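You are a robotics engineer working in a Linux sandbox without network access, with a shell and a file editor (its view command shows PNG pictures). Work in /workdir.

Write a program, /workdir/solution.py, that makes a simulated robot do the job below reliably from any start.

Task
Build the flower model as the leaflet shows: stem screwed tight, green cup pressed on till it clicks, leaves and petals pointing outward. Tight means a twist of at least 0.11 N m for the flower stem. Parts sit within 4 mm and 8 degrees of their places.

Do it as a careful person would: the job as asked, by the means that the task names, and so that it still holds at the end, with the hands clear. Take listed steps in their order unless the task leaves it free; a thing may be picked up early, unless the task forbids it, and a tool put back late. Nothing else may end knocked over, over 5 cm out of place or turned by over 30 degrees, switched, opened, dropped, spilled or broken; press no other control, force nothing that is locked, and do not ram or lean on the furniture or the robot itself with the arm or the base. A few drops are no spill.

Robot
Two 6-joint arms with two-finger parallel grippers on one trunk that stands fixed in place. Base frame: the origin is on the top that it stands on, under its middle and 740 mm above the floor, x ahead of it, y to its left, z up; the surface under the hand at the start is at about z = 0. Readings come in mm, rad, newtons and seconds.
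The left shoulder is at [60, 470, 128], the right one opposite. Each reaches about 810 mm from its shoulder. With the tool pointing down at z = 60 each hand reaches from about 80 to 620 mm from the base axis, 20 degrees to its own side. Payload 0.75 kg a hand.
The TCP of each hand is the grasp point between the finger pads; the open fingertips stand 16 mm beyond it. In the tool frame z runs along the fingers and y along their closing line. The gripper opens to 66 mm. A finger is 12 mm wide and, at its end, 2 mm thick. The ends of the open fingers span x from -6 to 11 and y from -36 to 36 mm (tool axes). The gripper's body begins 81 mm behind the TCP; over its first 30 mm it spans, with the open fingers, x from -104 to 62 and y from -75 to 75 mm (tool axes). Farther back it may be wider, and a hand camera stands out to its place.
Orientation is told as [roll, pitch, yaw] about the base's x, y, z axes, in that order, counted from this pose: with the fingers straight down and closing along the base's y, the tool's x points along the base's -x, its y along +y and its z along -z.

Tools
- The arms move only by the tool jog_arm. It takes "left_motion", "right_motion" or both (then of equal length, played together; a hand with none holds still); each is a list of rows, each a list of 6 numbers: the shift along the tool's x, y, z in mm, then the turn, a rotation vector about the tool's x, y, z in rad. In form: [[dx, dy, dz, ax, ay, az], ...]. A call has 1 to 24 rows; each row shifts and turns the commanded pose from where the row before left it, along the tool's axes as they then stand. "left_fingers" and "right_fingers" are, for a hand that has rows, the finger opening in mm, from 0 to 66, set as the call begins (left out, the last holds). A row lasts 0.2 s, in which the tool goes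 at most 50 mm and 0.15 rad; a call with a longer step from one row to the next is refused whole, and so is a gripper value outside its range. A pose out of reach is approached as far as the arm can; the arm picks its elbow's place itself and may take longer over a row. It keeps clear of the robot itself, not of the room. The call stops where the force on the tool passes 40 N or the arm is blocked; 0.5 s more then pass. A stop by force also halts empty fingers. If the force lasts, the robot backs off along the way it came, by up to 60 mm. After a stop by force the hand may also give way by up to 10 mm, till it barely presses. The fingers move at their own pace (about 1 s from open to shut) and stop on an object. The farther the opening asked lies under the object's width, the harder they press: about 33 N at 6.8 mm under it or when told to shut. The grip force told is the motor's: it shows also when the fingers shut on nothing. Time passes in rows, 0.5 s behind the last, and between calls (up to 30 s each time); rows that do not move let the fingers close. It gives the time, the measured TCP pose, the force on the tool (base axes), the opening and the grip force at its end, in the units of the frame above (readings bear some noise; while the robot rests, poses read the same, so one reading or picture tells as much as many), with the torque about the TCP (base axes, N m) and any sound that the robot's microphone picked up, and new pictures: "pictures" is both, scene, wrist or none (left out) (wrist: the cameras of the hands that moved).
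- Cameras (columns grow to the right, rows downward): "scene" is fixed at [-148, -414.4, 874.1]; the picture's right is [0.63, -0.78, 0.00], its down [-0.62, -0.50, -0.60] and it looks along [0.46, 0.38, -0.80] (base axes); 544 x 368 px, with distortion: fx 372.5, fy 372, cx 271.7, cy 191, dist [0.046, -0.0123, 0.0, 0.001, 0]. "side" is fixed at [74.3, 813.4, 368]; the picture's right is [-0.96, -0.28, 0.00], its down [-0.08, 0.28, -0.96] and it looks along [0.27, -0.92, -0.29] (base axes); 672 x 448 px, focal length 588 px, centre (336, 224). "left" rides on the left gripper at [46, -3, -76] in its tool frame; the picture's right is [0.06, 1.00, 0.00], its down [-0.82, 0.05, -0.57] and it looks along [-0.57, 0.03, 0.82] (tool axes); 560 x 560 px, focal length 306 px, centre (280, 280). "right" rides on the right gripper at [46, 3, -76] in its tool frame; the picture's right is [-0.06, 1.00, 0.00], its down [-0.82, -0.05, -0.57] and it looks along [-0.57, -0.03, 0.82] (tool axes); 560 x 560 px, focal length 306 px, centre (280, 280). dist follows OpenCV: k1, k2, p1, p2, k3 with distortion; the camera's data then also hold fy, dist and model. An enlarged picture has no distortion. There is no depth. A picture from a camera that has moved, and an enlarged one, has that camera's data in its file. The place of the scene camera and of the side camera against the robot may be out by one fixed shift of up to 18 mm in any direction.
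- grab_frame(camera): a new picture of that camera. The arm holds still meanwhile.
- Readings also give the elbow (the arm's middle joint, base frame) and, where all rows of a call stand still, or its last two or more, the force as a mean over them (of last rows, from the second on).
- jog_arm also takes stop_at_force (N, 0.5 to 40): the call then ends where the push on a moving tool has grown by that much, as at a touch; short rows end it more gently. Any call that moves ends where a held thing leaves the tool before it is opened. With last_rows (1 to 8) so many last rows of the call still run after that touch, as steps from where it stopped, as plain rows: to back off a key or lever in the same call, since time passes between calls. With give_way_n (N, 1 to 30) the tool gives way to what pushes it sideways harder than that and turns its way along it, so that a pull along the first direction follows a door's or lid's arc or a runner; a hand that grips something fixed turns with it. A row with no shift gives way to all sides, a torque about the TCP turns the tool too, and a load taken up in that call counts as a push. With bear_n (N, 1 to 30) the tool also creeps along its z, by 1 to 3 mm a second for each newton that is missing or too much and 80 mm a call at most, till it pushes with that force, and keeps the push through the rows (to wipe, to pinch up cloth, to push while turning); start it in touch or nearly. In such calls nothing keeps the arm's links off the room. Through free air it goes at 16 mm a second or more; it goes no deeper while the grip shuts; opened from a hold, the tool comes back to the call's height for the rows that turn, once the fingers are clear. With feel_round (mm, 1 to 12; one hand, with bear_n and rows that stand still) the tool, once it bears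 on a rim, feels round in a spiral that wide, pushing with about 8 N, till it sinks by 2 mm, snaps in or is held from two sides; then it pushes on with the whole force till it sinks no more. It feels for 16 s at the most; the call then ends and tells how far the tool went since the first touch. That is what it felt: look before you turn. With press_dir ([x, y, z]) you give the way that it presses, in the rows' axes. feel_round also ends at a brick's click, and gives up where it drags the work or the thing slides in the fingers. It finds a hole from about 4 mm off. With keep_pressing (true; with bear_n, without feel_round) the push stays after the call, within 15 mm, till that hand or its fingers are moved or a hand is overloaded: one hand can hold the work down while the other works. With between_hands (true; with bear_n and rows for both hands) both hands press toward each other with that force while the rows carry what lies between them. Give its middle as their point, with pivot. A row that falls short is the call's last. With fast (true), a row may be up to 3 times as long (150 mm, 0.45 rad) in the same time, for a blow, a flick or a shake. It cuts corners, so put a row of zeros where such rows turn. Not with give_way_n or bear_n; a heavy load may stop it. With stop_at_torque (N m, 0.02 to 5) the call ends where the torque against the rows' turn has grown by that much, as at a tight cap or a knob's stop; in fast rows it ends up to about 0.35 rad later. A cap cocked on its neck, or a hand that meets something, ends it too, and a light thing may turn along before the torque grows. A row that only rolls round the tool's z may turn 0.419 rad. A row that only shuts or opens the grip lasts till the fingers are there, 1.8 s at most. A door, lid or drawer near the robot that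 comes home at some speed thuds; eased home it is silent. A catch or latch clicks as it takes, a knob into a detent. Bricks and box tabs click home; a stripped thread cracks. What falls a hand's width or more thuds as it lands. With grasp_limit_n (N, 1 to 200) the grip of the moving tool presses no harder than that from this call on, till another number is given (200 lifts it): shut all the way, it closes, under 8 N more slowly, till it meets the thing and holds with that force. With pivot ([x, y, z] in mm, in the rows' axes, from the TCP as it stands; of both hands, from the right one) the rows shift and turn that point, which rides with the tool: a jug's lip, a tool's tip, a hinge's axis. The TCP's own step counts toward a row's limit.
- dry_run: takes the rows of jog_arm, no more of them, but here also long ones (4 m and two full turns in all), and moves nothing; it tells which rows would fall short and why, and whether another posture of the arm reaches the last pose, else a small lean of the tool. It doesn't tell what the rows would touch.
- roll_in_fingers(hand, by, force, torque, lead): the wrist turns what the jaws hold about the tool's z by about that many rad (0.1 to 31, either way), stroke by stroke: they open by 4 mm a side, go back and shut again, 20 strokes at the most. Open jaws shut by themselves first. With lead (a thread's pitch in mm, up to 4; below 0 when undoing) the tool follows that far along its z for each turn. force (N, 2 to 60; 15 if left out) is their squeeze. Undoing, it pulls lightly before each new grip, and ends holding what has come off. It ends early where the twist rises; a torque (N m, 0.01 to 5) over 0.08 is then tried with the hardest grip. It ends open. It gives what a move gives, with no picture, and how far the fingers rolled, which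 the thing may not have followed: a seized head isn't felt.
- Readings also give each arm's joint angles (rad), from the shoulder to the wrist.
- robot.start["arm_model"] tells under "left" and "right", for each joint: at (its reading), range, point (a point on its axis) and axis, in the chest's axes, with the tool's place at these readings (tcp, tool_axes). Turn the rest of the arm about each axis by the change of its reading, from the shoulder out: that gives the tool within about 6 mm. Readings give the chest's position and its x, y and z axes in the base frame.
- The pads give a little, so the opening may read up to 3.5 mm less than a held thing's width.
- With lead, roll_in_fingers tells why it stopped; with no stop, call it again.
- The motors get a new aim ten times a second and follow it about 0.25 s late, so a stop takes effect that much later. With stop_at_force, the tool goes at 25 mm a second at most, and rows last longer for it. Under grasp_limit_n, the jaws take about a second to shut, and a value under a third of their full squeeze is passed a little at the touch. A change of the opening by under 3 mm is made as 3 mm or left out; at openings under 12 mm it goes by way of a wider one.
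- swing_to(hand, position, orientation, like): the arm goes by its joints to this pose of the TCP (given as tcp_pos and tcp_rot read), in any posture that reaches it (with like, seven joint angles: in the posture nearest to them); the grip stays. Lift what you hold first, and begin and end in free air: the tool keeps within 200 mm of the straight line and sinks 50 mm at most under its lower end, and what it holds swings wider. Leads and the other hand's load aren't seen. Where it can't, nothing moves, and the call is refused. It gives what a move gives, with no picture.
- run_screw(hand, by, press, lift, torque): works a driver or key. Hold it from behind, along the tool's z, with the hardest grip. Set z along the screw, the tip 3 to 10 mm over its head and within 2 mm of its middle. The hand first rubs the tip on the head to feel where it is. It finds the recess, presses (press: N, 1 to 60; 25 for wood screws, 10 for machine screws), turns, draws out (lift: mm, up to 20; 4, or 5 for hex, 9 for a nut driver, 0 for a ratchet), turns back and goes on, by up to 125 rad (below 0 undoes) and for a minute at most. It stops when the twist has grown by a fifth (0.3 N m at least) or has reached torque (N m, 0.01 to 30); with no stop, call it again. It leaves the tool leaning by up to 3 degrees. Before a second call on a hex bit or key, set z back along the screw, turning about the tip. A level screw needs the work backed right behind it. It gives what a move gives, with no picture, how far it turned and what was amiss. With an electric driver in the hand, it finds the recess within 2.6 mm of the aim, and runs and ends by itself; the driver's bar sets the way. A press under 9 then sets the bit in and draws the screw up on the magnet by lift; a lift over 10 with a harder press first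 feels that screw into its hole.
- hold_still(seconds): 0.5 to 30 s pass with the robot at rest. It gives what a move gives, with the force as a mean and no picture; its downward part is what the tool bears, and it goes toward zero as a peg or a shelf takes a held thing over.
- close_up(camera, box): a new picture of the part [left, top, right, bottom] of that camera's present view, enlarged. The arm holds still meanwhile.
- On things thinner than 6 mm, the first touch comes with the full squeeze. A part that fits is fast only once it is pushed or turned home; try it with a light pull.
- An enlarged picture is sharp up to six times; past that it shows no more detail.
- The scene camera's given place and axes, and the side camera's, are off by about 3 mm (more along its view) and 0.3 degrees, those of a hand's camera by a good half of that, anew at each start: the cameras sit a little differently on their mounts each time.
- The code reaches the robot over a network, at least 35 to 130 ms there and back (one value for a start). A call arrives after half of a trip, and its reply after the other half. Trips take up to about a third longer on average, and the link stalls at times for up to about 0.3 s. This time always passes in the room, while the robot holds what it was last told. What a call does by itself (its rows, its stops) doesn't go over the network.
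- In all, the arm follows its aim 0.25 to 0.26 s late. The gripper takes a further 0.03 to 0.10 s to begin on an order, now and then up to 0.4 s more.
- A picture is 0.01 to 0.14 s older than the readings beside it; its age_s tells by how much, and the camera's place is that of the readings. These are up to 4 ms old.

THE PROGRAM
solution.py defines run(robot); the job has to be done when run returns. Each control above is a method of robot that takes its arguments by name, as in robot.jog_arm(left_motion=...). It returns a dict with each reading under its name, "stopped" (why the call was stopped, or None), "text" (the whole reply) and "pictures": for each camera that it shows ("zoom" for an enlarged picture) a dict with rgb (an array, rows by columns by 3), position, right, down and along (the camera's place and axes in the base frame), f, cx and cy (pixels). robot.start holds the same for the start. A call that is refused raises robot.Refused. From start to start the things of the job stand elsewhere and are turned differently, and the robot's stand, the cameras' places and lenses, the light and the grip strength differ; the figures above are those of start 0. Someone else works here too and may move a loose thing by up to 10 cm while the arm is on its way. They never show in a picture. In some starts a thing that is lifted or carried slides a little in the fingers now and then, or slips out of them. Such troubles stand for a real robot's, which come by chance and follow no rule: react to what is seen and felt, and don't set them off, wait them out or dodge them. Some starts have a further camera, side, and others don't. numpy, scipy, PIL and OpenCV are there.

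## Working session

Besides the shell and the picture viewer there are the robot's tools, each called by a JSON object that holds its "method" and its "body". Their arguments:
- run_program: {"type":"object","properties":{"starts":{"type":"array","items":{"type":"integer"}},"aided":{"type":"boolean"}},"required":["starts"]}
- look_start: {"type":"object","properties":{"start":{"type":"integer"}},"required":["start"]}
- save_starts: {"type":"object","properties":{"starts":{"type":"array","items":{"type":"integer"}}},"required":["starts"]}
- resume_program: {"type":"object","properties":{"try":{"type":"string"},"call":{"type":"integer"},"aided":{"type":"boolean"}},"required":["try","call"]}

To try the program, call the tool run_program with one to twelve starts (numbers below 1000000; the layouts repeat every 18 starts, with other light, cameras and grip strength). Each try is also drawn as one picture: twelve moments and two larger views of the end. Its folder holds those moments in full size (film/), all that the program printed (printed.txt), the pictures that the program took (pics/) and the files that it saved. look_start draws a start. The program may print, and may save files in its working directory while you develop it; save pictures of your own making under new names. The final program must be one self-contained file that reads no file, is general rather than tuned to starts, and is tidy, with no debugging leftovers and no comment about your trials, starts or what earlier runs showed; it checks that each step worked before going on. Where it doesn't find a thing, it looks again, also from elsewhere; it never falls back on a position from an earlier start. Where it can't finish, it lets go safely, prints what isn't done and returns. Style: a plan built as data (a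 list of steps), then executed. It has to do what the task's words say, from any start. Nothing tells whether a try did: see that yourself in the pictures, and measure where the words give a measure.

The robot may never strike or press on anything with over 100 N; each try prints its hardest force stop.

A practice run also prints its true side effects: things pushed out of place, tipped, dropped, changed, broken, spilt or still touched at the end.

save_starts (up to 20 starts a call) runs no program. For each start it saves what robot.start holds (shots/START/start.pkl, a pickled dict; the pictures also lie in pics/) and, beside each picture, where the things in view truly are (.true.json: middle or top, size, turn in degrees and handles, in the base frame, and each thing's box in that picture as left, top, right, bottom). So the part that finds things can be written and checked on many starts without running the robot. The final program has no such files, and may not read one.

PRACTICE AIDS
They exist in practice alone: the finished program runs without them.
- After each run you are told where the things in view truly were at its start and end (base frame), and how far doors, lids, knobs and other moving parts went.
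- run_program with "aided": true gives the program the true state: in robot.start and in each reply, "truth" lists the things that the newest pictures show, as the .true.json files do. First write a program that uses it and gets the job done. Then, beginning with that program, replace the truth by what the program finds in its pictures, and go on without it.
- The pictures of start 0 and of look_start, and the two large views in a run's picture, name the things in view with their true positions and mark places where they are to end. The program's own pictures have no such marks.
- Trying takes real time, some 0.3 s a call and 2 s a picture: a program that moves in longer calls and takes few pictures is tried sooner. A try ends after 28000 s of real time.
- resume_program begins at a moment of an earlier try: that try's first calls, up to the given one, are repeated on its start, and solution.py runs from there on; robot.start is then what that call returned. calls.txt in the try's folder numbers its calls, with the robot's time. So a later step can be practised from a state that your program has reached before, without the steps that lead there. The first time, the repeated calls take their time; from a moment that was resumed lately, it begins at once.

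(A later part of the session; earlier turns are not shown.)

```bash
cd /workdir; cat src/d_vision.py src/g_room.py
```

```text
# ----------------------------------------------------------------------------
# Vision: a shape's pose is found by drawing its outline onto the edges in a picture.
# ----------------------------------------------------------------------------
def hue_chroma(rgb):
    r, g, b = rgb[..., 0], rgb[..., 1], rgb[..., 2]
    level = (r + g + b) / 3 + 8
    u, v = (r - g) / level, ((r + g) / 2 - b) / level
    return np.arctan2(v, u) / DEG, np.hypot(u, v)


PAINT_TABLE = np.array([p or (0, 999, -1, 9, np.nan) for p in PAINTS.values()], float)


def likeness(hue, chroma, paint):
    """0..1: how well colours agree with a paint (an index, or an array of them)."""
    centre, width, least, most = (PAINT_TABLE[paint, k] for k in range(4))
    return (ramp(width - np.abs(wrap(hue - centre, 360)), -7, 7)
            * ramp(chroma - least, -0.05, 0.05) * ramp(most - chroma, -0.08, 0.08))


class Picture:
    """A picture without distortion. Its eye is the camera's pose in the frame that fits work in."""

    def __init__(self, data, eye, gains=(1, 1, 1), screens=()):
        self.rgb = np.asarray(data["rgb"], np.float32) * np.asarray(gains, np.float32)
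        self.f, self.centre = data["f"], np.array([data["cx"], data["cy"]])
        self.size = np.array(self.rgb.shape[1::-1])
        self.eye, self.screens = eye, list(screens)
        self.blurred, self.colours = {}, None

    def project(self, points):
        """Pixels of points that are given in the camera's frame."""
        return self.centre + self.f * points[..., :2] / np.maximum(points[..., 2:], 1.0)

    def pixels(self, points):
        return self.project(put(inv(self.eye), points))

    def rays(self, uv):
        uv = (np.asarray(uv, float) - self.centre) / self.f
        return np.concatenate([uv, np.ones_like(uv[..., :1])], -1) @ self.eye[:3, :3].T

    def on_level(self, uv, z):
        ray = self.rays(uv)
        return self.eye[:3, 3] + ray * (z - self.eye[2, 3]) / np.minimum(ray[..., 2:], -1e-3)

    def inside(self, uv, margin=0):
        return np.all((uv > margin) & (uv < self.size - margin), axis=-1)

    def sample(self, uv, blur=0.8):
        if blur not in self.blurred:
            self.blurred[blur] = cv2.GaussianBlur(self.rgb, (0, 0), blur)
        uv = (uv - 0.5).astype(np.float32)
        return cv2.remap(self.blurred[blur], uv[..., 0], uv[..., 1], cv2.INTER_LINEAR,
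                         borderMode=cv2.BORDER_REPLICATE)

    def mask(self, paint):
        if self.colours is None:
            self.colours = hue_chroma(cv2.GaussianBlur(self.rgb, (0, 0), 1.0))
        return likeness(*self.colours, PAINT[paint]) > 0.5

    def triangles(self, shape, T):
        """Pixels, depths and paints of the faces that the camera sees from the front."""
        T = inv(self.eye) @ T
        points = put(T, shape.points)
        keep = shape.facing(T) & (points[shape.faces, 2].min(1) > 4)
        faces = shape.faces[keep]
        return self.project(points)[faces], points[faces, 2], shape.paint[keep]

    def cover(self, placed):
        """The pixels that these (shape, pose) pairs cover."""
        return filled([corners for item in placed for corners in self.triangles(*item)[0]], self.rgb.shape[:2])


def filled(triangles, size):
    canvas = np.zeros(size, np.uint8)
    for corners in np.clip((np.array(triangles) - 0.5) * 16, -1e6, 1e6).astype(np.int32):
        cv2.fillConvexPoly(canvas, corners, 1, shift=4)
    return canvas > 0


def grown(mask, by):
    side = 2 * max(int(round(by)), 1) + 1
    return cv2.dilate(mask.astype(np.uint8), cv2.getStructuringElement(cv2.MORPH_ELLIPSE, (side, side))) > 0


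def surface_at(uv, triangles):
    """Depth and paint of the nearest face at each pixel."""
    corners, depths, paints = triangles
    low, high = corners.min(1), corners.max(1)
    near = np.nonzero(np.all((high > uv.min(0)) & (low < uv.max(0)), axis=1))[0]
    low, high = low[near], high[near]
    i, j = np.nonzero((uv[:, :1] >= low[:, 0]) & (uv[:, :1] <= high[:, 0])
                      & (uv[:, 1:] >= low[:, 1]) & (uv[:, 1:] <= high[:, 1]))
    j = near[j]
    d = corners[j] - uv[i, None]
    share = np.roll(d[..., 0], -1, 1) * np.roll(d[..., 1], -2, 1) - np.roll(d[..., 1], -1, 1) * np.roll(d[..., 0], -2, 1)
    hit = np.all(share <= 0, axis=1) & (share.sum(1) < -1e-9)
    i, j, share = i[hit], j[hit], share[hit]
    z = share.sum(1) / (share / depths[j]).sum(1)
    order = np.argsort(-z)
    depth, paint = np.full(len(uv), np.inf), np.zeros(len(uv), int)
    depth[i[order]], paint[i[order]] = z[order], paints[j[order]]
    return depth, paint


def joined(triangle_sets):
    return [np.concatenate(column) for column in zip(*triangle_sets)]


Outline = namedtuple("Outline", "ends share points uv normals inner outer")


def outline(picture, shape, T, screen, count):
    """About count points on the shape's visible outline, with the paints on both sides."""
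    local = inv(picture.eye) @ T
    points = put(local, shape.points)
    edges = shape.outline_edges(local)
    edges = edges[points[edges, 2].min(1) > 10]
    ends = picture.project(points)[edges]
    keep = np.all((ends.max(1) > 0) & (ends.min(1) < picture.size), axis=1)
    edges, ends = edges[keep], ends[keep]
    length = np.linalg.norm(ends[:, 1] - ends[:, 0], axis=1) + 1e-9
    if length.sum() < 20:
        return None
    total = np.cumsum(length)
    spacing = max(total[-1] / (2 * count), 2.0)
    at = np.arange(spacing / 2, total[-1], spacing)
    k = np.searchsorted(total, at)
    edges, share = edges[k], (1 - (total[k] - at) / length[k])[:, None]
    along = (ends[k, 1] - ends[k, 0]) / length[k, None]
    normals = np.c_[-along[:, 1], along[:, 0]]
    spots = points[edges[:, 0]] * (1 - share) + points[edges[:, 1]] * share
    uv = picture.project(spots)
    own = picture.triangles(shape, T)
    depth, paint = surface_at(np.vstack([uv - normals, uv + normals]), own)
    inner, outer = np.split(paint, 2)
    keep = (picture.inside(uv, 4) & (depth[len(uv):] > spots[:, 2] * (1 - 3 / picture.f) - 1.5)
            & (inner != outer) & (inner != PAINT["air"]) & (inner != PAINT["blank"]))
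    if screen:
        margin = 0.012 * picture.f
        probes = np.vstack([uv, uv + margin * normals, uv - margin * normals])
        keep &= surface_at(probes, screen)[0].reshape(3, -1).min(0) > spots[:, 2] - 1.0
    if keep.sum() < 6:
        return None
    spots = shape.points[edges[:, 0]] * (1 - share) + shape.points[edges[:, 1]] * share
    return Outline(*(column[keep] for column in (edges, share, spots, uv, normals, inner, outer)))


def find_edges(picture, line, reach):
    """For each outline point: how far along its normal the matching edge lies, and how well it matches."""
    stride = 1 if reach <= 12 else 2 if reach <= 26 else 4
    half = int(reach / stride) + 4
    offsets = np.arange(-half, half + 1) * float(stride)
    uv = line.uv[:, None] + offsets[:, None] * line.normals[:, None]
    side = line.normals[:, None, ::-1] * [1.2 * stride, -1.2 * stride]
    rgb = sum(picture.sample(uv + k * side, 0.7 * stride) for k in (-1, 0, 1)) / 3
    inner, outer = (rgb[:, :-6] + rgb[:, 1:-5]) / 2, (rgb[:, 5:-1] + rgb[:, 6:]) / 2
    slope = np.linalg.norm(rgb[:, 4:-2] - rgb[:, 2:-4], axis=2)
    light_in, light_out = inner.mean(2) + 10, outer.mean(2) + 10
    contrast = 2 * np.linalg.norm(inner - outer, axis=2) / (light_in + light_out)
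    p_in, p_out = line.inner[:, None], line.outer[:, None]
    c_in, c_out = hue_chroma(inner), hue_chroma(outer)
    brighter = np.log(light_in / light_out)
    order = np.nan_to_num(np.sign(PAINT_TABLE[p_in, 4] - PAINT_TABLE[p_out, 4]))
    grey = PAINT_TABLE[p_in, 1] > 180
    alike = np.abs(PAINT_TABLE[p_in, 0] - PAINT_TABLE[p_out, 0]) < 45
    unknown = np.isnan(PAINT_TABLE[p_out, 4])
    beyond = np.where(unknown, 1 - 0.7 * likeness(*c_out, p_in), likeness(*c_out, p_out))
    order = np.where(unknown, np.where(grey, np.sign(PAINT_TABLE[p_in, 4] - 4), 0),
                     np.where(grey | alike | (p_out == PAINT["hole"]), order, 0))
    match = (likeness(*c_in, p_in) * beyond * contrast / (contrast + 0.25) * ramp(contrast, 0.05, 0.12)
             * np.where(order == 0, 1, ramp(order * brighter, -0.02, 0.1)))
    before, here, after = slope[:, :-2], slope[:, 1:-1], slope[:, 2:]
    offsets, match = offsets[4:-4], match[:, 1:-1] * (here >= before) * (here > after)
    match *= picture.inside(uv[:, 4:-4], 2)
    best = np.argmax(match * (1 - 0.6 * (offsets / (reach + stride)) ** 2) ** 2, axis=1)
    row = np.arange(len(best))
    before, here, after = before[row, best], here[row, best], after[row, best]
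    fine = 0.5 * (before - after) / np.minimum(before - 2 * here + after, -1e-6)
    return offsets[best] + stride * np.clip(fine, -1, 1), match[row, best]


def edge_rows(picture, T, points, normals):
    """Pixels of shape points, and how they move along the normals with a small step of the pose."""
    local = inv(picture.eye) @ T
    spots = put(local, points)
    depth = spots[:, 2:]
    pull = picture.f / depth * np.c_[normals, -np.sum(normals * spots[:, :2], 1) / depth[:, 0]] @ local[:3, :3]
    return picture.project(spots), np.c_[pull, np.cross(points, pull)]


# score: the share of the visible outline that lies on a matching edge; seen: its number of points
Fit = namedtuple("Fit", "pose score seen information")


def belief(T, shifts, turns, frame=None, about=(0, 0, 0)):
    """Information matrix for steps of T: spreads along and about a frame's axes at a point of the shape."""
    R = (T if frame is None else frame)[:3, :3].T @ T[:3, :3]
    lever = np.cross(np.eye(3), np.asarray(about, float)).T
    A = np.block([[R, R @ lever], [np.zeros((3, 3)), R]])
    A /= np.r_[np.broadcast_to(shifts, 3), np.broadcast_to(turns, 3)][:, None]
    return A.T @ A


def fit(pictures, shape, T, reach=6.0, prior=None, others=(), count=160, finest=0.0, expected=None):
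    """Refine pose T, which may be out by reach mm. prior says how firmly the expected pose is believed."""
    expected = T if expected is None else expected
    prior = belief(T, 40, 0.6, about=shape.middle) if prior is None else prior
    screens = [joined([p.triangles(*o) for o in around]) if around else None
               for p in pictures for around in [p.screens + list(others)]]
    result, last_rounds = Fit(T, 0.0, 0, prior), 2
    while last_rounds:
        found, least = [], True
        for picture, screen in zip(pictures, screens):
            line = outline(picture, shape, T, screen, count)
            if line is None:
                continue
            scale = picture.f / np.median(put(inv(picture.eye) @ T, line.points)[:, 2])
            floor = max(3.0, 0.7 * scale, finest * scale)
            least &= reach * scale <= floor
            span = min(max(reach * scale, floor), 70)
            offset, match = find_edges(picture, line, span)
            found.append((picture, line, line.uv + offset[:, None] * line.normals, match, span, floor))
        if not found:
            return Fit(T, 0.0, 0, prior)
        for tight in (0.6, 0.4, 0.3):
            H, g, good, seen = prior.copy(), prior @ gap_between(T, expected), 0.0, 0
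            for picture, line, target, match, span, floor in found:
                uv, J = edge_rows(picture, T, line.points, line.normals)
                miss = np.sum((target - uv) * line.normals, axis=1)
                weight = ramp(match, 0.05, 0.45) / (1 + (miss / (tight * span)) ** 2) ** 2
                weight *= min(1.0, 40 / len(miss)) / (0.2 * span) ** 2
                H, g = H + J.T @ (J * weight[:, None]), g + J.T @ (weight * miss)
                good += np.sum(ramp(match, 0.05, 0.2) * ramp(np.abs(miss), 0.8 * floor, 0.4 * floor))
                seen += len(miss)
            T = T @ step_of(np.linalg.solve(H, g))
        result = Fit(T, good / seen, seen, H)
        reach *= 0.62
        last_rounds -= least
    return result


# ----------------------------------------------------------------------------
# The table: what stands where, and how much room it leaves the hands.
# ----------------------------------------------------------------------------
class Setback(Exception):
    """A step did not go as planned."""


class Thing:
    """Its pose is counted from its host's (a hand or another thing), if it has one.
    fast: screwed or clicked home. tries: the tool's poses in which taking or seating it has failed.
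    width: its width where it is gripped."""

    def __init__(self, kind, T):
        self.kind, self.local = kind, T
        self.host, self.seat, self.fast, self.tries, self.width = None, None, False, [], 0.0

    @property
    def pose(self):
        return self.host.pose @ self.local if self.host else self.local

    @pose.setter
    def pose(self, T):
        self.local = inv(self.host.pose) @ T if self.host else T

    @property
    def middle(self):
        return put(self.pose, self.kind.shape.middle)

    @property
    def upright(self):
        return self.pose[2, 2] > math.cos(9 * DEG)

    def attach(self, host):
        T, self.host = self.pose, host
        self.pose = T


@lru_cache(None)
def hand_hull(gap, solid=False):
    """Corners, planes and the index of each convex piece's first plane. solid: with the room between the fingers."""
    pieces = list(finger_shape(gap).points.reshape(4, 10, 3)[::2, :8].reshape(1 if solid else 2, -1, 3))
    for back, front, half, far, near in ((-30, 26, min(gap / 2 + 42, 75), -82, -60), (-24, 24, 75, -112, -81),
                                         (20, 64, 22, -125, -74), (-109, 30, 42, -160, -100),
                                         (-42, 42, 42, -230, -111)):
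        pieces.append(np.array([[x, y, z] for x in (back, front) for y in (-half, half) for z in (far, near)]))
    planes = [np.unique(ConvexHull(piece).equations.round(4), axis=0) for piece in pieces]
    return np.vstack(pieces), np.vstack(planes), np.cumsum([0] + [len(p) for p in planes[:-1]])


# A view is counted from the left shoulder and mirrored for the right: bearing, distance, height, camera's way, lean.
HOME = (5, 300, 330, -90, -5)


def view_pose(arm, view):
    bearing, distance, height, way, lean = view
    side = np.sign(arm.shoulder[1])
    place = arm.shoulder * [1, 1, 0] + rot(Z * side * bearing * DEG) @ X * distance + Z * height
    return tool_pose(place, side * (bearing + way) * DEG, lean * DEG)


def fixtures(arms):
    """Points on the camera's pole and on the arms' feet."""
    posts = [lathe([(50, 0), (50, 50), (30, 90), (40, 400)], "blank")]
    posts += [moved(shift(*arm.shoulder[:2], 0), lathe([(105, 0), (105, 15), (75, 25), (75, 175)], "blank"))
              for arm in arms]
    return Shape(*posts).cloud(15.0)


def foot_room(arm, T):
    """About how much nearer to the arm's foot the robot lets the hand come."""
    spots = put(T, [[-6, 0, -44], [-95, 0, -99], [-4, 0, -102]]) - arm.shoulder * [1, 1, 0]
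    out, up = np.hypot(spots[:, 0], spots[:, 1]) - 130, spots[:, 2] - 68
    return np.min(np.hypot(np.maximum(out, 0), np.maximum(up, 0)) - [32, 15, 64])


class Table:
    """edge: the y of its right edge, behind which a wall stands. It is no nearer than the arm's foot allows."""

    def __init__(self, arms):
        self.arms, self.things, self.fixtures = arms, [], fixtures(arms)
        self.edge = arms[1].shoulder[1] - 75

    def find_edge(self, pictures):
        """The edge is where the wood ends."""
        x, y = np.meshgrid(np.arange(180, 520, 8.0), np.arange(self.edge, -800, -4))
        votes = np.zeros(x.shape)
        for picture in pictures:
            points = np.stack([x, y, 0 * x], -1)
            uv = picture.pixels(points)
            shown = picture.inside(uv, 1) & (put(inv(picture.eye), points)[..., 2] < 650)
            column, row = uv[shown].astype(int).T
            votes[shown] += (picture.mask("wood")[row, column] - 0.4) * ~picture.cover(picture.screens)[row, column]
        self.edge = y[np.argmax(np.cumsum(votes.sum(1))), 0]

    def wall_room(self, arm, T, corners):
        """How far the hand and the elbow keep from the wall."""
        if arm is self.arms[0]:
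            return math.inf
        waist, lift = arm.joints(T)[:2]
        elbow = arm.shoulder[1] + min(305 * math.sin(lift - back) * math.sin(waist) for back in (0, 0.2))
        return min(elbow - 72 * abs(math.cos(waist)) - 10, corners[:, 1].min() - 3) - (self.edge - 38)

    def all(self, *kinds):
        return [thing for thing in self.things if thing.kind in kinds]

    def one(self, kind):
        return next(iter(self.all(kind)), None)

    def loose(self, *kinds):
        return [thing for thing in self.all(*kinds) if thing.seat is None and thing.host not in self.arms]

    def seated(self, *kinds):
        return [thing for thing in self.all(*kinds) if thing.seat is not None]

    def held(self, arm):
        return next((thing for thing in self.things if thing.host is arm), None)

    def shapes(self, *without):
        return [(thing.kind.shape, thing.pose) for thing in self.things
                if thing not in without and thing.kind not in (TRAY, BOARD)]

    def floor(self, points):
        """The height of the tray or the table under these points."""
        tray = self.one(TRAY)
        if tray is None:
            return TRAY_TOP / 2
        return TRAY_TOP * np.all(np.abs(put(inv(tray.pose), points)[..., :2]) < TRAY_HALF + 8, axis=-1)

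    def floors(self, picture, pixel):
        """The heights at which a thing at this pixel may lie: on the tray or table, on the base or on the cup."""
        tops = [thing.pose[:3, 3] for thing in self.all(BASE, CUP)]
        return [self.floor(picture.on_level(pixel, 30))] + [
            top[2] for top in tops if norm(picture.on_level(pixel, top[2] + 10) - top) < 90]


class Room:
    """The room that one arm has among all things but some, while the other is at home.
    Where those seem to lie under the floor, the floor is taken to be that much lower."""

    def __init__(self, table, arm, *without):
        self.table, self.arm = table, arm
        other = table.arms[1 - table.arms.index(arm)]
        self.points = np.vstack([put(thing.pose, thing.kind.cloud) for thing in table.things
                                 if thing not in without and thing.host is not arm]
                                + [table.fixtures, put(view_pose(other, HOME), hand_hull(66)[0])])
        self.tree = cKDTree(self.points)
        feet = [min(put(thing.pose, thing.kind.shape.points), key=lambda point: point[2]) for thing in without]
        self.sunk = max([0.0] + [table.floor(foot) - foot[2] for foot in feet])

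    def hand(self, T, gap, solid=False):
        corners, planes, firsts = hand_hull(round(gap), solid)
        corners = put(T, corners)
        least = min(np.min(corners[:, 2] - self.table.floor(corners)) + self.sunk, foot_room(self.arm, T),
                    self.table.wall_room(self.arm, T, corners))
        near = self.points[self.tree.query_ball_point(put(T, [-15, 0, -105]), 175)]
        if len(near):
            heights = planes[:, :3] @ put(inv(T), near).T + planes[:, 3:]
            least = min(least, np.maximum.reduceat(heights, firsts).min())
        return least

    def part(self, kind, T):
        points = put(T, kind.cloud[::2])
        return min(self.tree.query(points, distance_upper_bound=40)[0].min() - 1.5,
                   np.min(points[:, 2] - self.table.floor(points)))

    def whole(self, q, gap):
        """The clearance of the forearm, the hand and what it holds."""
        elbow, wrist, _ = self.arm.frames(q)
        forearm = self.tree.query(np.linspace((elbow + wrist) / 2, wrist, 6), distance_upper_bound=90)[0].min() - 40
        T, held = self.arm.tool(q), self.table.held(self.arm)
        return min(forearm, self.hand(T, gap), self.part(held.kind, T @ held.local) if held else 99)

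    def way_out(self, q, gap):
        """Small steps from these readings into the open, upward where that will do, and the clearance there."""
        arm, T, best = self.arm, self.arm.tool(q), ([q], self.whole(q, gap))
        queue, met = [(0.0, (0, 0, 0), *best)], set()
        while queue and best[1] < OPEN and len(met) < 250:
            _, cell, path, clear = heapq.heappop(queue)
            best = (path, clear) if clear > min(best[1] + 1, OPEN) else best
            for way in WAYS_OUT if clear < OPEN else ():
                goal = tuple(np.add(cell, way))
                q = arm.solve(shift(goal) @ T)
                if goal in met or arm.room(q) < min(0.02, arm.room(path[-1])):
                    continue
                met.add(goal)
                there = self.whole(q, gap)
                if there > min(clear, 8) - 0.3:
                    heapq.heappush(queue, (0.3 * len(path) - there - 0.2 * goal[2], goal, path + [q], there))
                if there > clear + 6.5:
                    break
        return best

    def route(self, goal, gap, spare):
        """A clear path of readings to a goal that has spare mm of room: straight, over the top, or else round about."""
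        arm, there = self.arm, self.whole(goal, gap)
        if there < spare:
            raise Setback("there is no room for the hand")
        if self.clear([arm.q, goal], gap, max(min(OPEN, self.whole(arm.q, gap), there) - 1.5, 2)):
            return [goal]
        (leave, first), (enter, last) = self.way_out(arm.q, gap), self.way_out(goal, gap)
        least = max(min(OPEN, first, last) - 3, 3)
        for height in (0, 110, 160, 210, 260, 310):
            rise, fall = (np.clip(arm.line(T, shift(0, 0, max(0, height - T[2, 3])) @ T, 40), LOWEST + 0.03, HIGHEST - 0.03)
                          for T in (arm.tool(leave[-1]), arm.tool(enter[-1])))
            across = [*rise, *fall[::-1]] if height else []
            if self.clear([leave[-1], *across, enter[-1]], gap, least):
                return leave[1:] + across + enter[::-1]
        for share in (1, 0.5, 0.2):
            across = self.roam(leave[-1], enter[-1], gap, least * share)
            if across is not None:
                return leave[1:] + across + enter[::-1]
        raise Setback("there is no clear way for the arm")

    def reach(self, start, goal, gap, least):
        """How far the joints can go from start toward goal with least mm of room."""
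        steps = np.linspace(start, goal, int(np.abs((goal - start) * SWEEPS).sum() / 20) + 2)
        return next((last for last, q in zip(steps, steps[1:]) if self.whole(q, gap) < least), goal)

    def clear(self, path, gap, least):
        return all(self.reach(last, q, gap, least) is q for last, q in zip(path, path[1:]))

    def roam(self, start, goal, gap, least):
        """Two trees of paths grow toward the same random readings till they meet. Gives the way between, or None."""
        chance, trees = np.random.default_rng(0), ([[start]], [[goal]])
        for k in range(250):
            target = start + chance.uniform() * (goal - start) + chance.normal(size=6) * ROAMING * (1 + k / 80)
            target = np.clip(target, LOWEST + 0.03, HIGHEST - 0.03)
            for tree in trees:
                path = min(tree, key=lambda each: norm((each[-1] - target) * SWEEPS))
                tree.append(path + [self.reach(path[-1], target, gap, least)])
            if all(tree[-1][-1] is target for tree in trees):
                path = trees[0][-1] + trees[1][-1][-2::-1]
                for n in range(len(path) - 2, 0, -1):
                    if self.clear([path[n - 1], path[n + 1]], gap, least):
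                        del path[n]
                return path[1:-1]
        return None

    def stance(self, options, slack=0.1, least=-2.0):
        """The cheapest of (cost, tool pose, way out, finger gap, ...) options, with its full cost.
        The joints keep slack rad from their limits. Grazing a thing, down to least mm, is the last resort."""
        rated, best = [], (math.inf, None)
        for option in options:
            cost, T, out = option[:3]
            cost += strain(self.arm, T, slack)
            if cost < math.inf:
                rated.append((cost + strain(self.arm, shift(out) @ T, slack - 0.06), option))
        for cost, option in sorted(rated, key=lambda pair: pair[0]):
            if cost >= best[0]:
                break
            _, T, out, gap = option[:4]
            for share in (0, 0.5, 1):
                clear = self.hand(shift(out * share) @ T, gap, True) if cost < best[0] else -99
                cost += math.inf if clear < least else (max(0, 9 + 6 * share - clear) / 7) ** 2 + 4 * max(0, 2 - clear)
            if cost < best[0]:
                best = cost, option
        return best


def strain(arm, T, least):
    """What it costs to bring the joints so near their limits."""
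    q = arm.solve(T)
    slack = arm.room(q)
    return math.inf if slack < least else (max(0, 0.35 - slack) / 0.25) ** 2 + 0.05 * q[3] ** 2 + 0.01 * q[5] ** 2


OPEN = 24.0
SWEEPS = np.array([500, 400, 300, 150, 200, 100])
WAYS_OUT = [(x, y, z) for z in (8, 0) for x in (0, 6, -6) for y in (0, 6, -6) if x or y or z]
ROAMING = np.array([0.15, 0.15, 0.15, 0.06, 0.1, 0.15])
```

```bash
cd /workdir; cat src/i_survey.py src/l_plan.py; cat dev/t_ident.py
```

```text
# ----------------------------------------------------------------------------
# Looking round: where the arms truly are, and where the things are.
# ----------------------------------------------------------------------------
VIEWS = (HOME, (-65, 330, 320, -90, 10), (-55, 340, 320, 0, 5), (-25, 330, 330, 70, 0), (-85, 280, 330, 100, -10))
FURTHER_VIEWS = ((-60, 400, 250, 0, 10), (-20, 380, 250, 0, 5), (-45, 300, 260, 160, -15), (-100, 330, 280, -60, 0),
                 (20, 330, 280, 90, 0), (-75, 420, 260, -90, 0), (-35, 420, 260, 90, 0))
CLOSE_LOOKS = ((0, 15), (90, 0), (-90, 0), (160, -20), (0, -5))
PARTS = (STEM, LEAF, CUP, PETAL, PISTIL, STAMEN)


def gaze(arm, point, distance, way, lean):
    """A pose from which the hand's camera sees the point just over the fingers."""
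    outward = unit((point - arm.shoulder) * [1, 1, 0])
    T = tool_pose([0, 0, 0], heading(outward) + way * DEG, lean * DEG)
    eye = T @ arm.mount
    T[:3, 3] = point - eye[:3, :3] @ unit([0, -0.42, 1]) * distance - eye[:3, 3]
    return next((U for back in range(0, 90, 10) for U in [shift(-outward * back) @ T]
                 if arm.room(arm.solve(U)) > 0.05), None)


def nearest_turn(kind, T, like):
    """The pose that looks the same as T and is turned most like the other."""
    return max((T @ spin for spin in kind.spins), key=lambda U: np.sum(U[:3, :3] * like[:3, :3]))


class Scout:
    def __init__(self, robot):
        self.arms = [Arm(robot, side) for side in ("left", "right")]
        self.table, self.bearings = Table(self.arms), Bearings(self.arms)

    def go(self, arm, T, fingers=None, spare=-4.0):
        """Take the arm to T through free air, with the other arm at home."""
        other = self.arms[arm is self.arms[0]]
        home = view_pose(other, HOME)
        away = norm(other.pose[:3, 3] - home[:3, 3]) > 60
        for each, goal, gap, least in [(other, home, None, -99)] * away + [(arm, T, fingers, spare)]:
            q = each.solve(goal)
            if each.room(q) < -0.05:
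                raise Setback("a place is out of reach")
            path = Room(self.table, each).route(np.clip(q, LOWEST, HIGHEST), max(each.gap, gap or 0), least)
            if not each.follow(path, gap, pace=0.38 if self.table.held(each) else 1):
                raise Setback(f"the {each.side} arm was stopped: {each.reply['stopped']}")

    def try_going(self, arm, T):
        """Go to a pose for looking, if there is ample room. Tells whether the arm is there."""
        try:
            if T is not None:
                self.go(arm, T, spare=12)
            return T is not None
        except Setback:
            return False

    def spot(self, arm, thing, slack=5.0, picture=None):
        """Fit a thing, which may be out by slack mm, in an enlarged picture. Gives the fit, or None."""
        kind, T = thing.kind, thing.pose
        level = kind is BASE or thing.upright
        shape = kind.bare if level and (kind is not PISTIL or thing.seat is not None) else kind.shape
        picture = picture or arm.look(put(T, shape.points), 7 + slack)
        stem = [stem for stem in self.table.seated(STEM) if kind is BASE and stem.fast]
        shape = STALK if stem else shape
        others, tilt = self.table.shapes(thing, *stem), (0.15 * slack + (1.5 if level else 8)) * DEG
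        prior = belief(T, (slack + 2, slack + 2, slack), (tilt, tilt, 8 * DEG), np.eye(4), shape.middle)
        best = fit([picture], shape, T, slack, prior, others)
        starts = [shift(rot(Z * angle * DEG) @ X * 1.5 * slack) @ T for angle in range(0, 360, 60)]
        starts += [T @ turn(Z, angle * DEG) for angle in (8, -8, 18, -18, 30, -30) if kind.period]
        starts += [T @ shift(0, 0, z) for z in (6, 12) if thing.seat is not None and not thing.fast]
        enough = 0.4 if T[2, 2] < -0.5 else 0.65  # a blade on its back is taken from its shady end
        for start in starts:
            if best.score > enough:
                break
            best = max(best, fit([picture], shape, start, slack, prior, others), key=lambda found: found.score)
        return best if best.score > 0.77 * enough and best.seen >= 25 else None

    def sight(self, arm, thing, slack=5.0, picture=None):
        """Look at a thing and note where it is. The base and the cup also show how the arm's readings err."""
        found = self.spot(arm, thing, slack, picture)
        if found and thing in self.bearings.marks:
            if np.linalg.inv(found.information)[5, 5] > DEG ** 2:
                return False
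            self.bearings.sight(arm, thing, found)
        elif found:
            thing.pose = found.pose
        return found is not None

    def landmarks(self, arm, picture):
        """Look for the base and the cup while the arm's readings are still rough."""
        for kind, found in discover(picture, [BASE, CUP], [], lambda pixel: [TRAY_TOP], False):
            if found.score < 0.6 or found.pose[2, 2] < 0.97:
                continue
            thing, seen = self.table.one(kind), Thing(kind, found.pose)
            found = self.spot(arm, seen, 8)
            if not found:
                continue
            if thing is None:
                height = TRAY_TOP + (BASE_THICK if kind is BASE else CUP_FOOT)
                thing = Thing(kind, shift(*found.pose[:2, 3], height) @ turn(Z, heading(found.pose[:3, 0])))
                self.table.things.append(thing)
                self.bearings.mark(thing, (40, 40, 0.3), (0.15, 0.15, 6))
            self.bearings.sight(arm, thing, found._replace(pose=nearest_turn(kind, found.pose, thing.pose)))
            return

    def get_bearings(self):
        """Learn the cameras' and the arms' errors from the base and the cup, seen from several sides."""
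        for arm in self.arms:
            arm.follow([arm.solve(view_pose(arm, HOME))], 66)
        for arm in self.arms:
            for k, view in enumerate(VIEWS[1:] + FURTHER_VIEWS):
                if k >= 2 and self.table.one(BASE) and arm.errors.any():
                    break
                self.go(arm, view_pose(arm, view))
                data = arm.robot.grab_frame(camera=arm.side)["pictures"][arm.side]
                if k == 0:
                    arm.learn_camera(data)
                self.landmarks(arm, arm.picture(data))
            for thing in list(self.bearings.marks):
                for way, lean in CLOSE_LOOKS[:5 if thing.kind is BASE else 3]:
                    if (norm(thing.middle - arm.shoulder) < (700 if thing.kind is BASE else 620)
                            and self.try_going(arm, gaze(arm, thing.pose[:3, 3], 270, way, lean))):
                        self.sight(arm, thing, 12)
        if not self.table.one(BASE):
            raise Setback("the base is nowhere to be seen")

    def scan(self, arm):
        """Take a wide picture: forget the loose things that have gone, and add those that are new."""
        picture, table, known = arm.look(), self.table, []
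        for thing in table.all(BASE, *PARTS):
            shape, T = thing.kind.shape, thing.pose
            if thing.host is not arm and picture.inside(picture.pixels(thing.middle), -60):
                found = fit([picture], thing.kind.bare, T, 7, belief(T, 6, 2 * DEG, about=shape.middle),
                            table.shapes(thing), 60)
                if found.score > 0.45:
                    T = found.pose
                elif (thing in table.loose(*PARTS) and found.score < 0.25 and self.in_sight(picture, thing)
                      and not self.sight(arm, thing, 8)):
                    self.forget(thing)
                    continue
            known.append((shape, T))
        for kind, found in discover(picture, self.missing(), known, lambda pixel: table.floors(picture, pixel)):
            twin = any(norm(put(other.pose - found.pose, kind.patch.middle)) < 13 for other in table.all(kind))
            if kind in self.missing() and not twin:
                self.adopt(arm, Thing(kind, found.pose))
        return picture

    def adopt(self, arm, thing):
        """Add a new thing, if an enlarged picture bears it out. Only that tells a blade's face from its back."""
        kind, table = thing.kind, self.table
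        picture = arm.look(put(thing.pose, kind.shape.points), 12)
        fits = list(filter(None, [self.spot(arm, thing, picture=picture)]))
        if kind in (LEAF, PETAL) and not any(found.score > 0.85 for found in fits):
            fits += [found for _, found in discover(picture, [kind], table.shapes(), lambda pixel: table.floors(picture, pixel))
                     if norm(put(found.pose, kind.shape.middle) - thing.middle) < 30]
        best = max(fits, key=lambda found: found.score, default=None)
        if best and best.score > 0.62:
            thing.pose = best.pose
            table.things.append(thing)

    def in_sight(self, picture, thing):
        """Whether the picture would show most of the thing."""
        whole = outline(picture, thing.kind.bare, thing.pose, None, 60)
        screen = joined([picture.triangles(*item) for item in picture.screens + self.table.shapes(thing)])
        shown = outline(picture, thing.kind.bare, thing.pose, screen, 60)
        return bool(shown and picture.inside(picture.pixels(thing.middle), 30) and len(shown.uv) > 0.6 * len(whole.uv)
                    and norm(thing.middle - picture.eye[:3, 3]) < 480)

    def forget(self, thing):
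        self.table.things.remove(thing)
        self.bearings.unmark(thing)

    def missing(self):
        return [kind for kind in PARTS if len(self.table.all(kind)) < kind.count]

    def find_furniture(self, kind, pictures, starts):
        best = None
        for T in starts:
            prior = belief(T, (60, 60, 0.5), np.array([0.1, 0.1, 5]) * DEG)
            found = fit(pictures, kind.shape, T, 30, prior, self.table.shapes(), 120, finest=4)
            if best is None or found.score > best.score:
                best = found
            if best.score > 0.6:
                break
        if best.score > 0.25:
            self.table.things.append(Thing(kind, best.pose))

    def survey(self):
        pictures = []
        for arm in self.arms[::-1]:
            for view in VIEWS[1:] + VIEWS[:1]:
                if self.try_going(arm, view_pose(arm, view)):
                    pictures.append(self.scan(arm))
        self.table.find_edge(pictures)
        tr("EDGE", self.table.edge)
        x, y, _ = self.table.one(BASE).middle
        self.find_furniture(TRAY, pictures, [shift(x + dx, y + dy, TRAY_TOP) for dy in (60, 20, 100, -20, -60)
                                             for dx in (30, 75, -15)])
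        x = (self.table.one(TRAY) or self.table.one(BASE)).middle[0]
        self.find_furniture(BOARD, pictures, [shift(x + dx, dy, 0) for dx in (200, 245)
                                              for dy in (0, 50, -50, 100, -100, 150, -150)])

    def look_again(self):
        for arm in self.arms:
            for view in VIEWS[1:]:
                if self.try_going(arm, view_pose(arm, view)):
                    self.scan(arm)

    def find_again(self, thing):
        """The base, or the cup on it, is not where it was: look round for it."""
        kind, last, base = thing.kind, thing.pose, self.table.one(BASE)
        floor, stand = last[2, 3] + kind.shape.points[:, 2].min(), base.pose
        level = lambda T: shift(*T[:2, 3], 0) @ turn(Z, heading(T[:3, 0]))
        for arm in sorted(self.arms, key=lambda each: self.table.held(each) is not None):
            looks = [(0 * X, 300, 0, 45), *((0 * X, 340, *look) for look in CLOSE_LOOKS[:3]),
                     *((aside * 150, 300, 0, 15) for aside in (X, Y, -X, -Y))]
            for aside, *look in looks:
                if not self.try_going(arm, gaze(arm, last[:3, 3] + aside, *look)):
                    continue
                for _, found in discover(arm.look(), [kind], [], lambda pixel: [floor]):
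                    base.pose = level(nearest_turn(kind, found.pose, last)) @ inv(level(last)) @ stand
                    self.bearings.loosen(thing, (10, 10, 0.3), (0.15, 0.15, 5))
                    if self.sight(arm, thing, 8):
                        return
                    base.pose = stand

    def search(self, kind, near=None):
        """Look for a loose part of this kind: round a place first, then everywhere."""
        looks = []
        if near is not None:
            arm = min(self.arms, key=lambda each: norm(each.shoulder - near))
            looks += [(arm, gaze(arm, near * [1, 1, 0], 330, way, lean)) for way, lean in CLOSE_LOOKS[:4]]
        side = near if near is not None else Y * (1 if kind is PETAL else -1)
        looks += [(arm, view_pose(arm, view)) for views in (VIEWS, FURTHER_VIEWS)
                  for arm in sorted(self.arms, key=lambda each: norm(each.shoulder - side)) for view in views]
        for arm, T in looks:
            if kind not in self.missing():
                break
            if self.try_going(arm, T):
                self.scan(arm)


# ----------------------------------------------------------------------------
# The plan, in the leaflet's order.
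# ----------------------------------------------------------------------------
Step = namedtuple("Step", "name action arguments", defaults=[()])
PLAN = [
    Step("find the base and the parts", Builder.look_round),
    Step("stand the stem on the base", Builder.fit_parts, (STEM, 1)),
    Step("screw the stem tight", Builder.screw),
    *(Step(f"put in leaf {k}", Builder.fit_parts, (LEAF, k)) for k in (1, 2)),
    Step("set the cup on the stem", Builder.fit_parts, (CUP, 1)),
    Step("press the cup till it clicks", Builder.press),
    *(Step(f"put in petal {k}", Builder.fit_parts, (PETAL, k)) for k in range(1, 6)),
    Step("put in the pistil", Builder.fit_parts, (PISTIL, 1)),
    *(Step(f"put in stamen {k}", Builder.fit_parts, (STAMEN, k)) for k in range(1, 6)),
    Step("check the flower", Builder.inspect),
]
ATTEMPTS = 8


def carry_out(builder, step):
    """Tells whether the step could be done."""
    for setbacks in range(ATTEMPTS):
        try:
            if setbacks:
                builder.recover(setbacks)
            step.action(builder, *step.arguments)
            dump(builder, step.name)
            return True
        except (Setback, builder.arms[0].robot.Refused) as trouble:
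            print(f"{step.name}: {trouble}")
            tr("SETBACK", trouble)
            dump(builder, "setback")
    return False


def run(robot):
    builder = Builder(robot)
    undone = list(PLAN)
    while undone and carry_out(builder, undone[0]):
        undone.pop(0)
    if not carry_out(builder, Step("take the hands clear", Builder.withdraw)):
        undone.append(Step("take the hands clear", None))
    print("Not done: " + "; ".join(step.name for step in undone) if undone else "The flower is built.")
exec(open('/workdir/dev/hook.py').read())
def repic(run,n,name,gap=66):
    b=load(run,n);st=pickle.load(open(f'/workdir/runs/{run}/start.pkl','rb'));path=f'/workdir/runs/{run}/pics/{name}'
    side=name.split('_')[1];a=b.arms[side=='right'];j=json.load(open(path+'.json'));j['rgb']=cv2.imread(path+'.png')[...,::-1].copy()
    class R: start=st
    m0=Arm(R,side).mount;a.q=a.joints(eye_of(j)@inv(m0));a.gap=gap
    return b,a,a.picture(j)
if __name__=='__main__':
    b,a,p=repic('075_start78',367,'410_right',32);tb=b.table
    for t in tb.loose(LEAF): tb.things.remove(t)
    def fit(pictures,shape,T,*aa,**k):
        f=_fit(pictures,shape,T,*aa,**k);e=Rotation.from_matrix(T[:3,:3]).as_euler('xyz',True);e2=Rotation.from_matrix(f.pose[:3,:3]).as_euler('xyz',True)
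        print(T[:3,3].round(),e.round(),'->',f.pose[:3,3].round(),e2.round(),'%.2f'%f.score,'low %.1f'%put(f.pose,shape.points)[:,2].min());return f
    print([(k.name,f.score) for k,f in discover(p,[LEAF],tb.shapes(),lambda px:tb.floors(p,px))])
    cv2.imwrite('/workdir/v/b.png',p.rgb[...,::-1])
```

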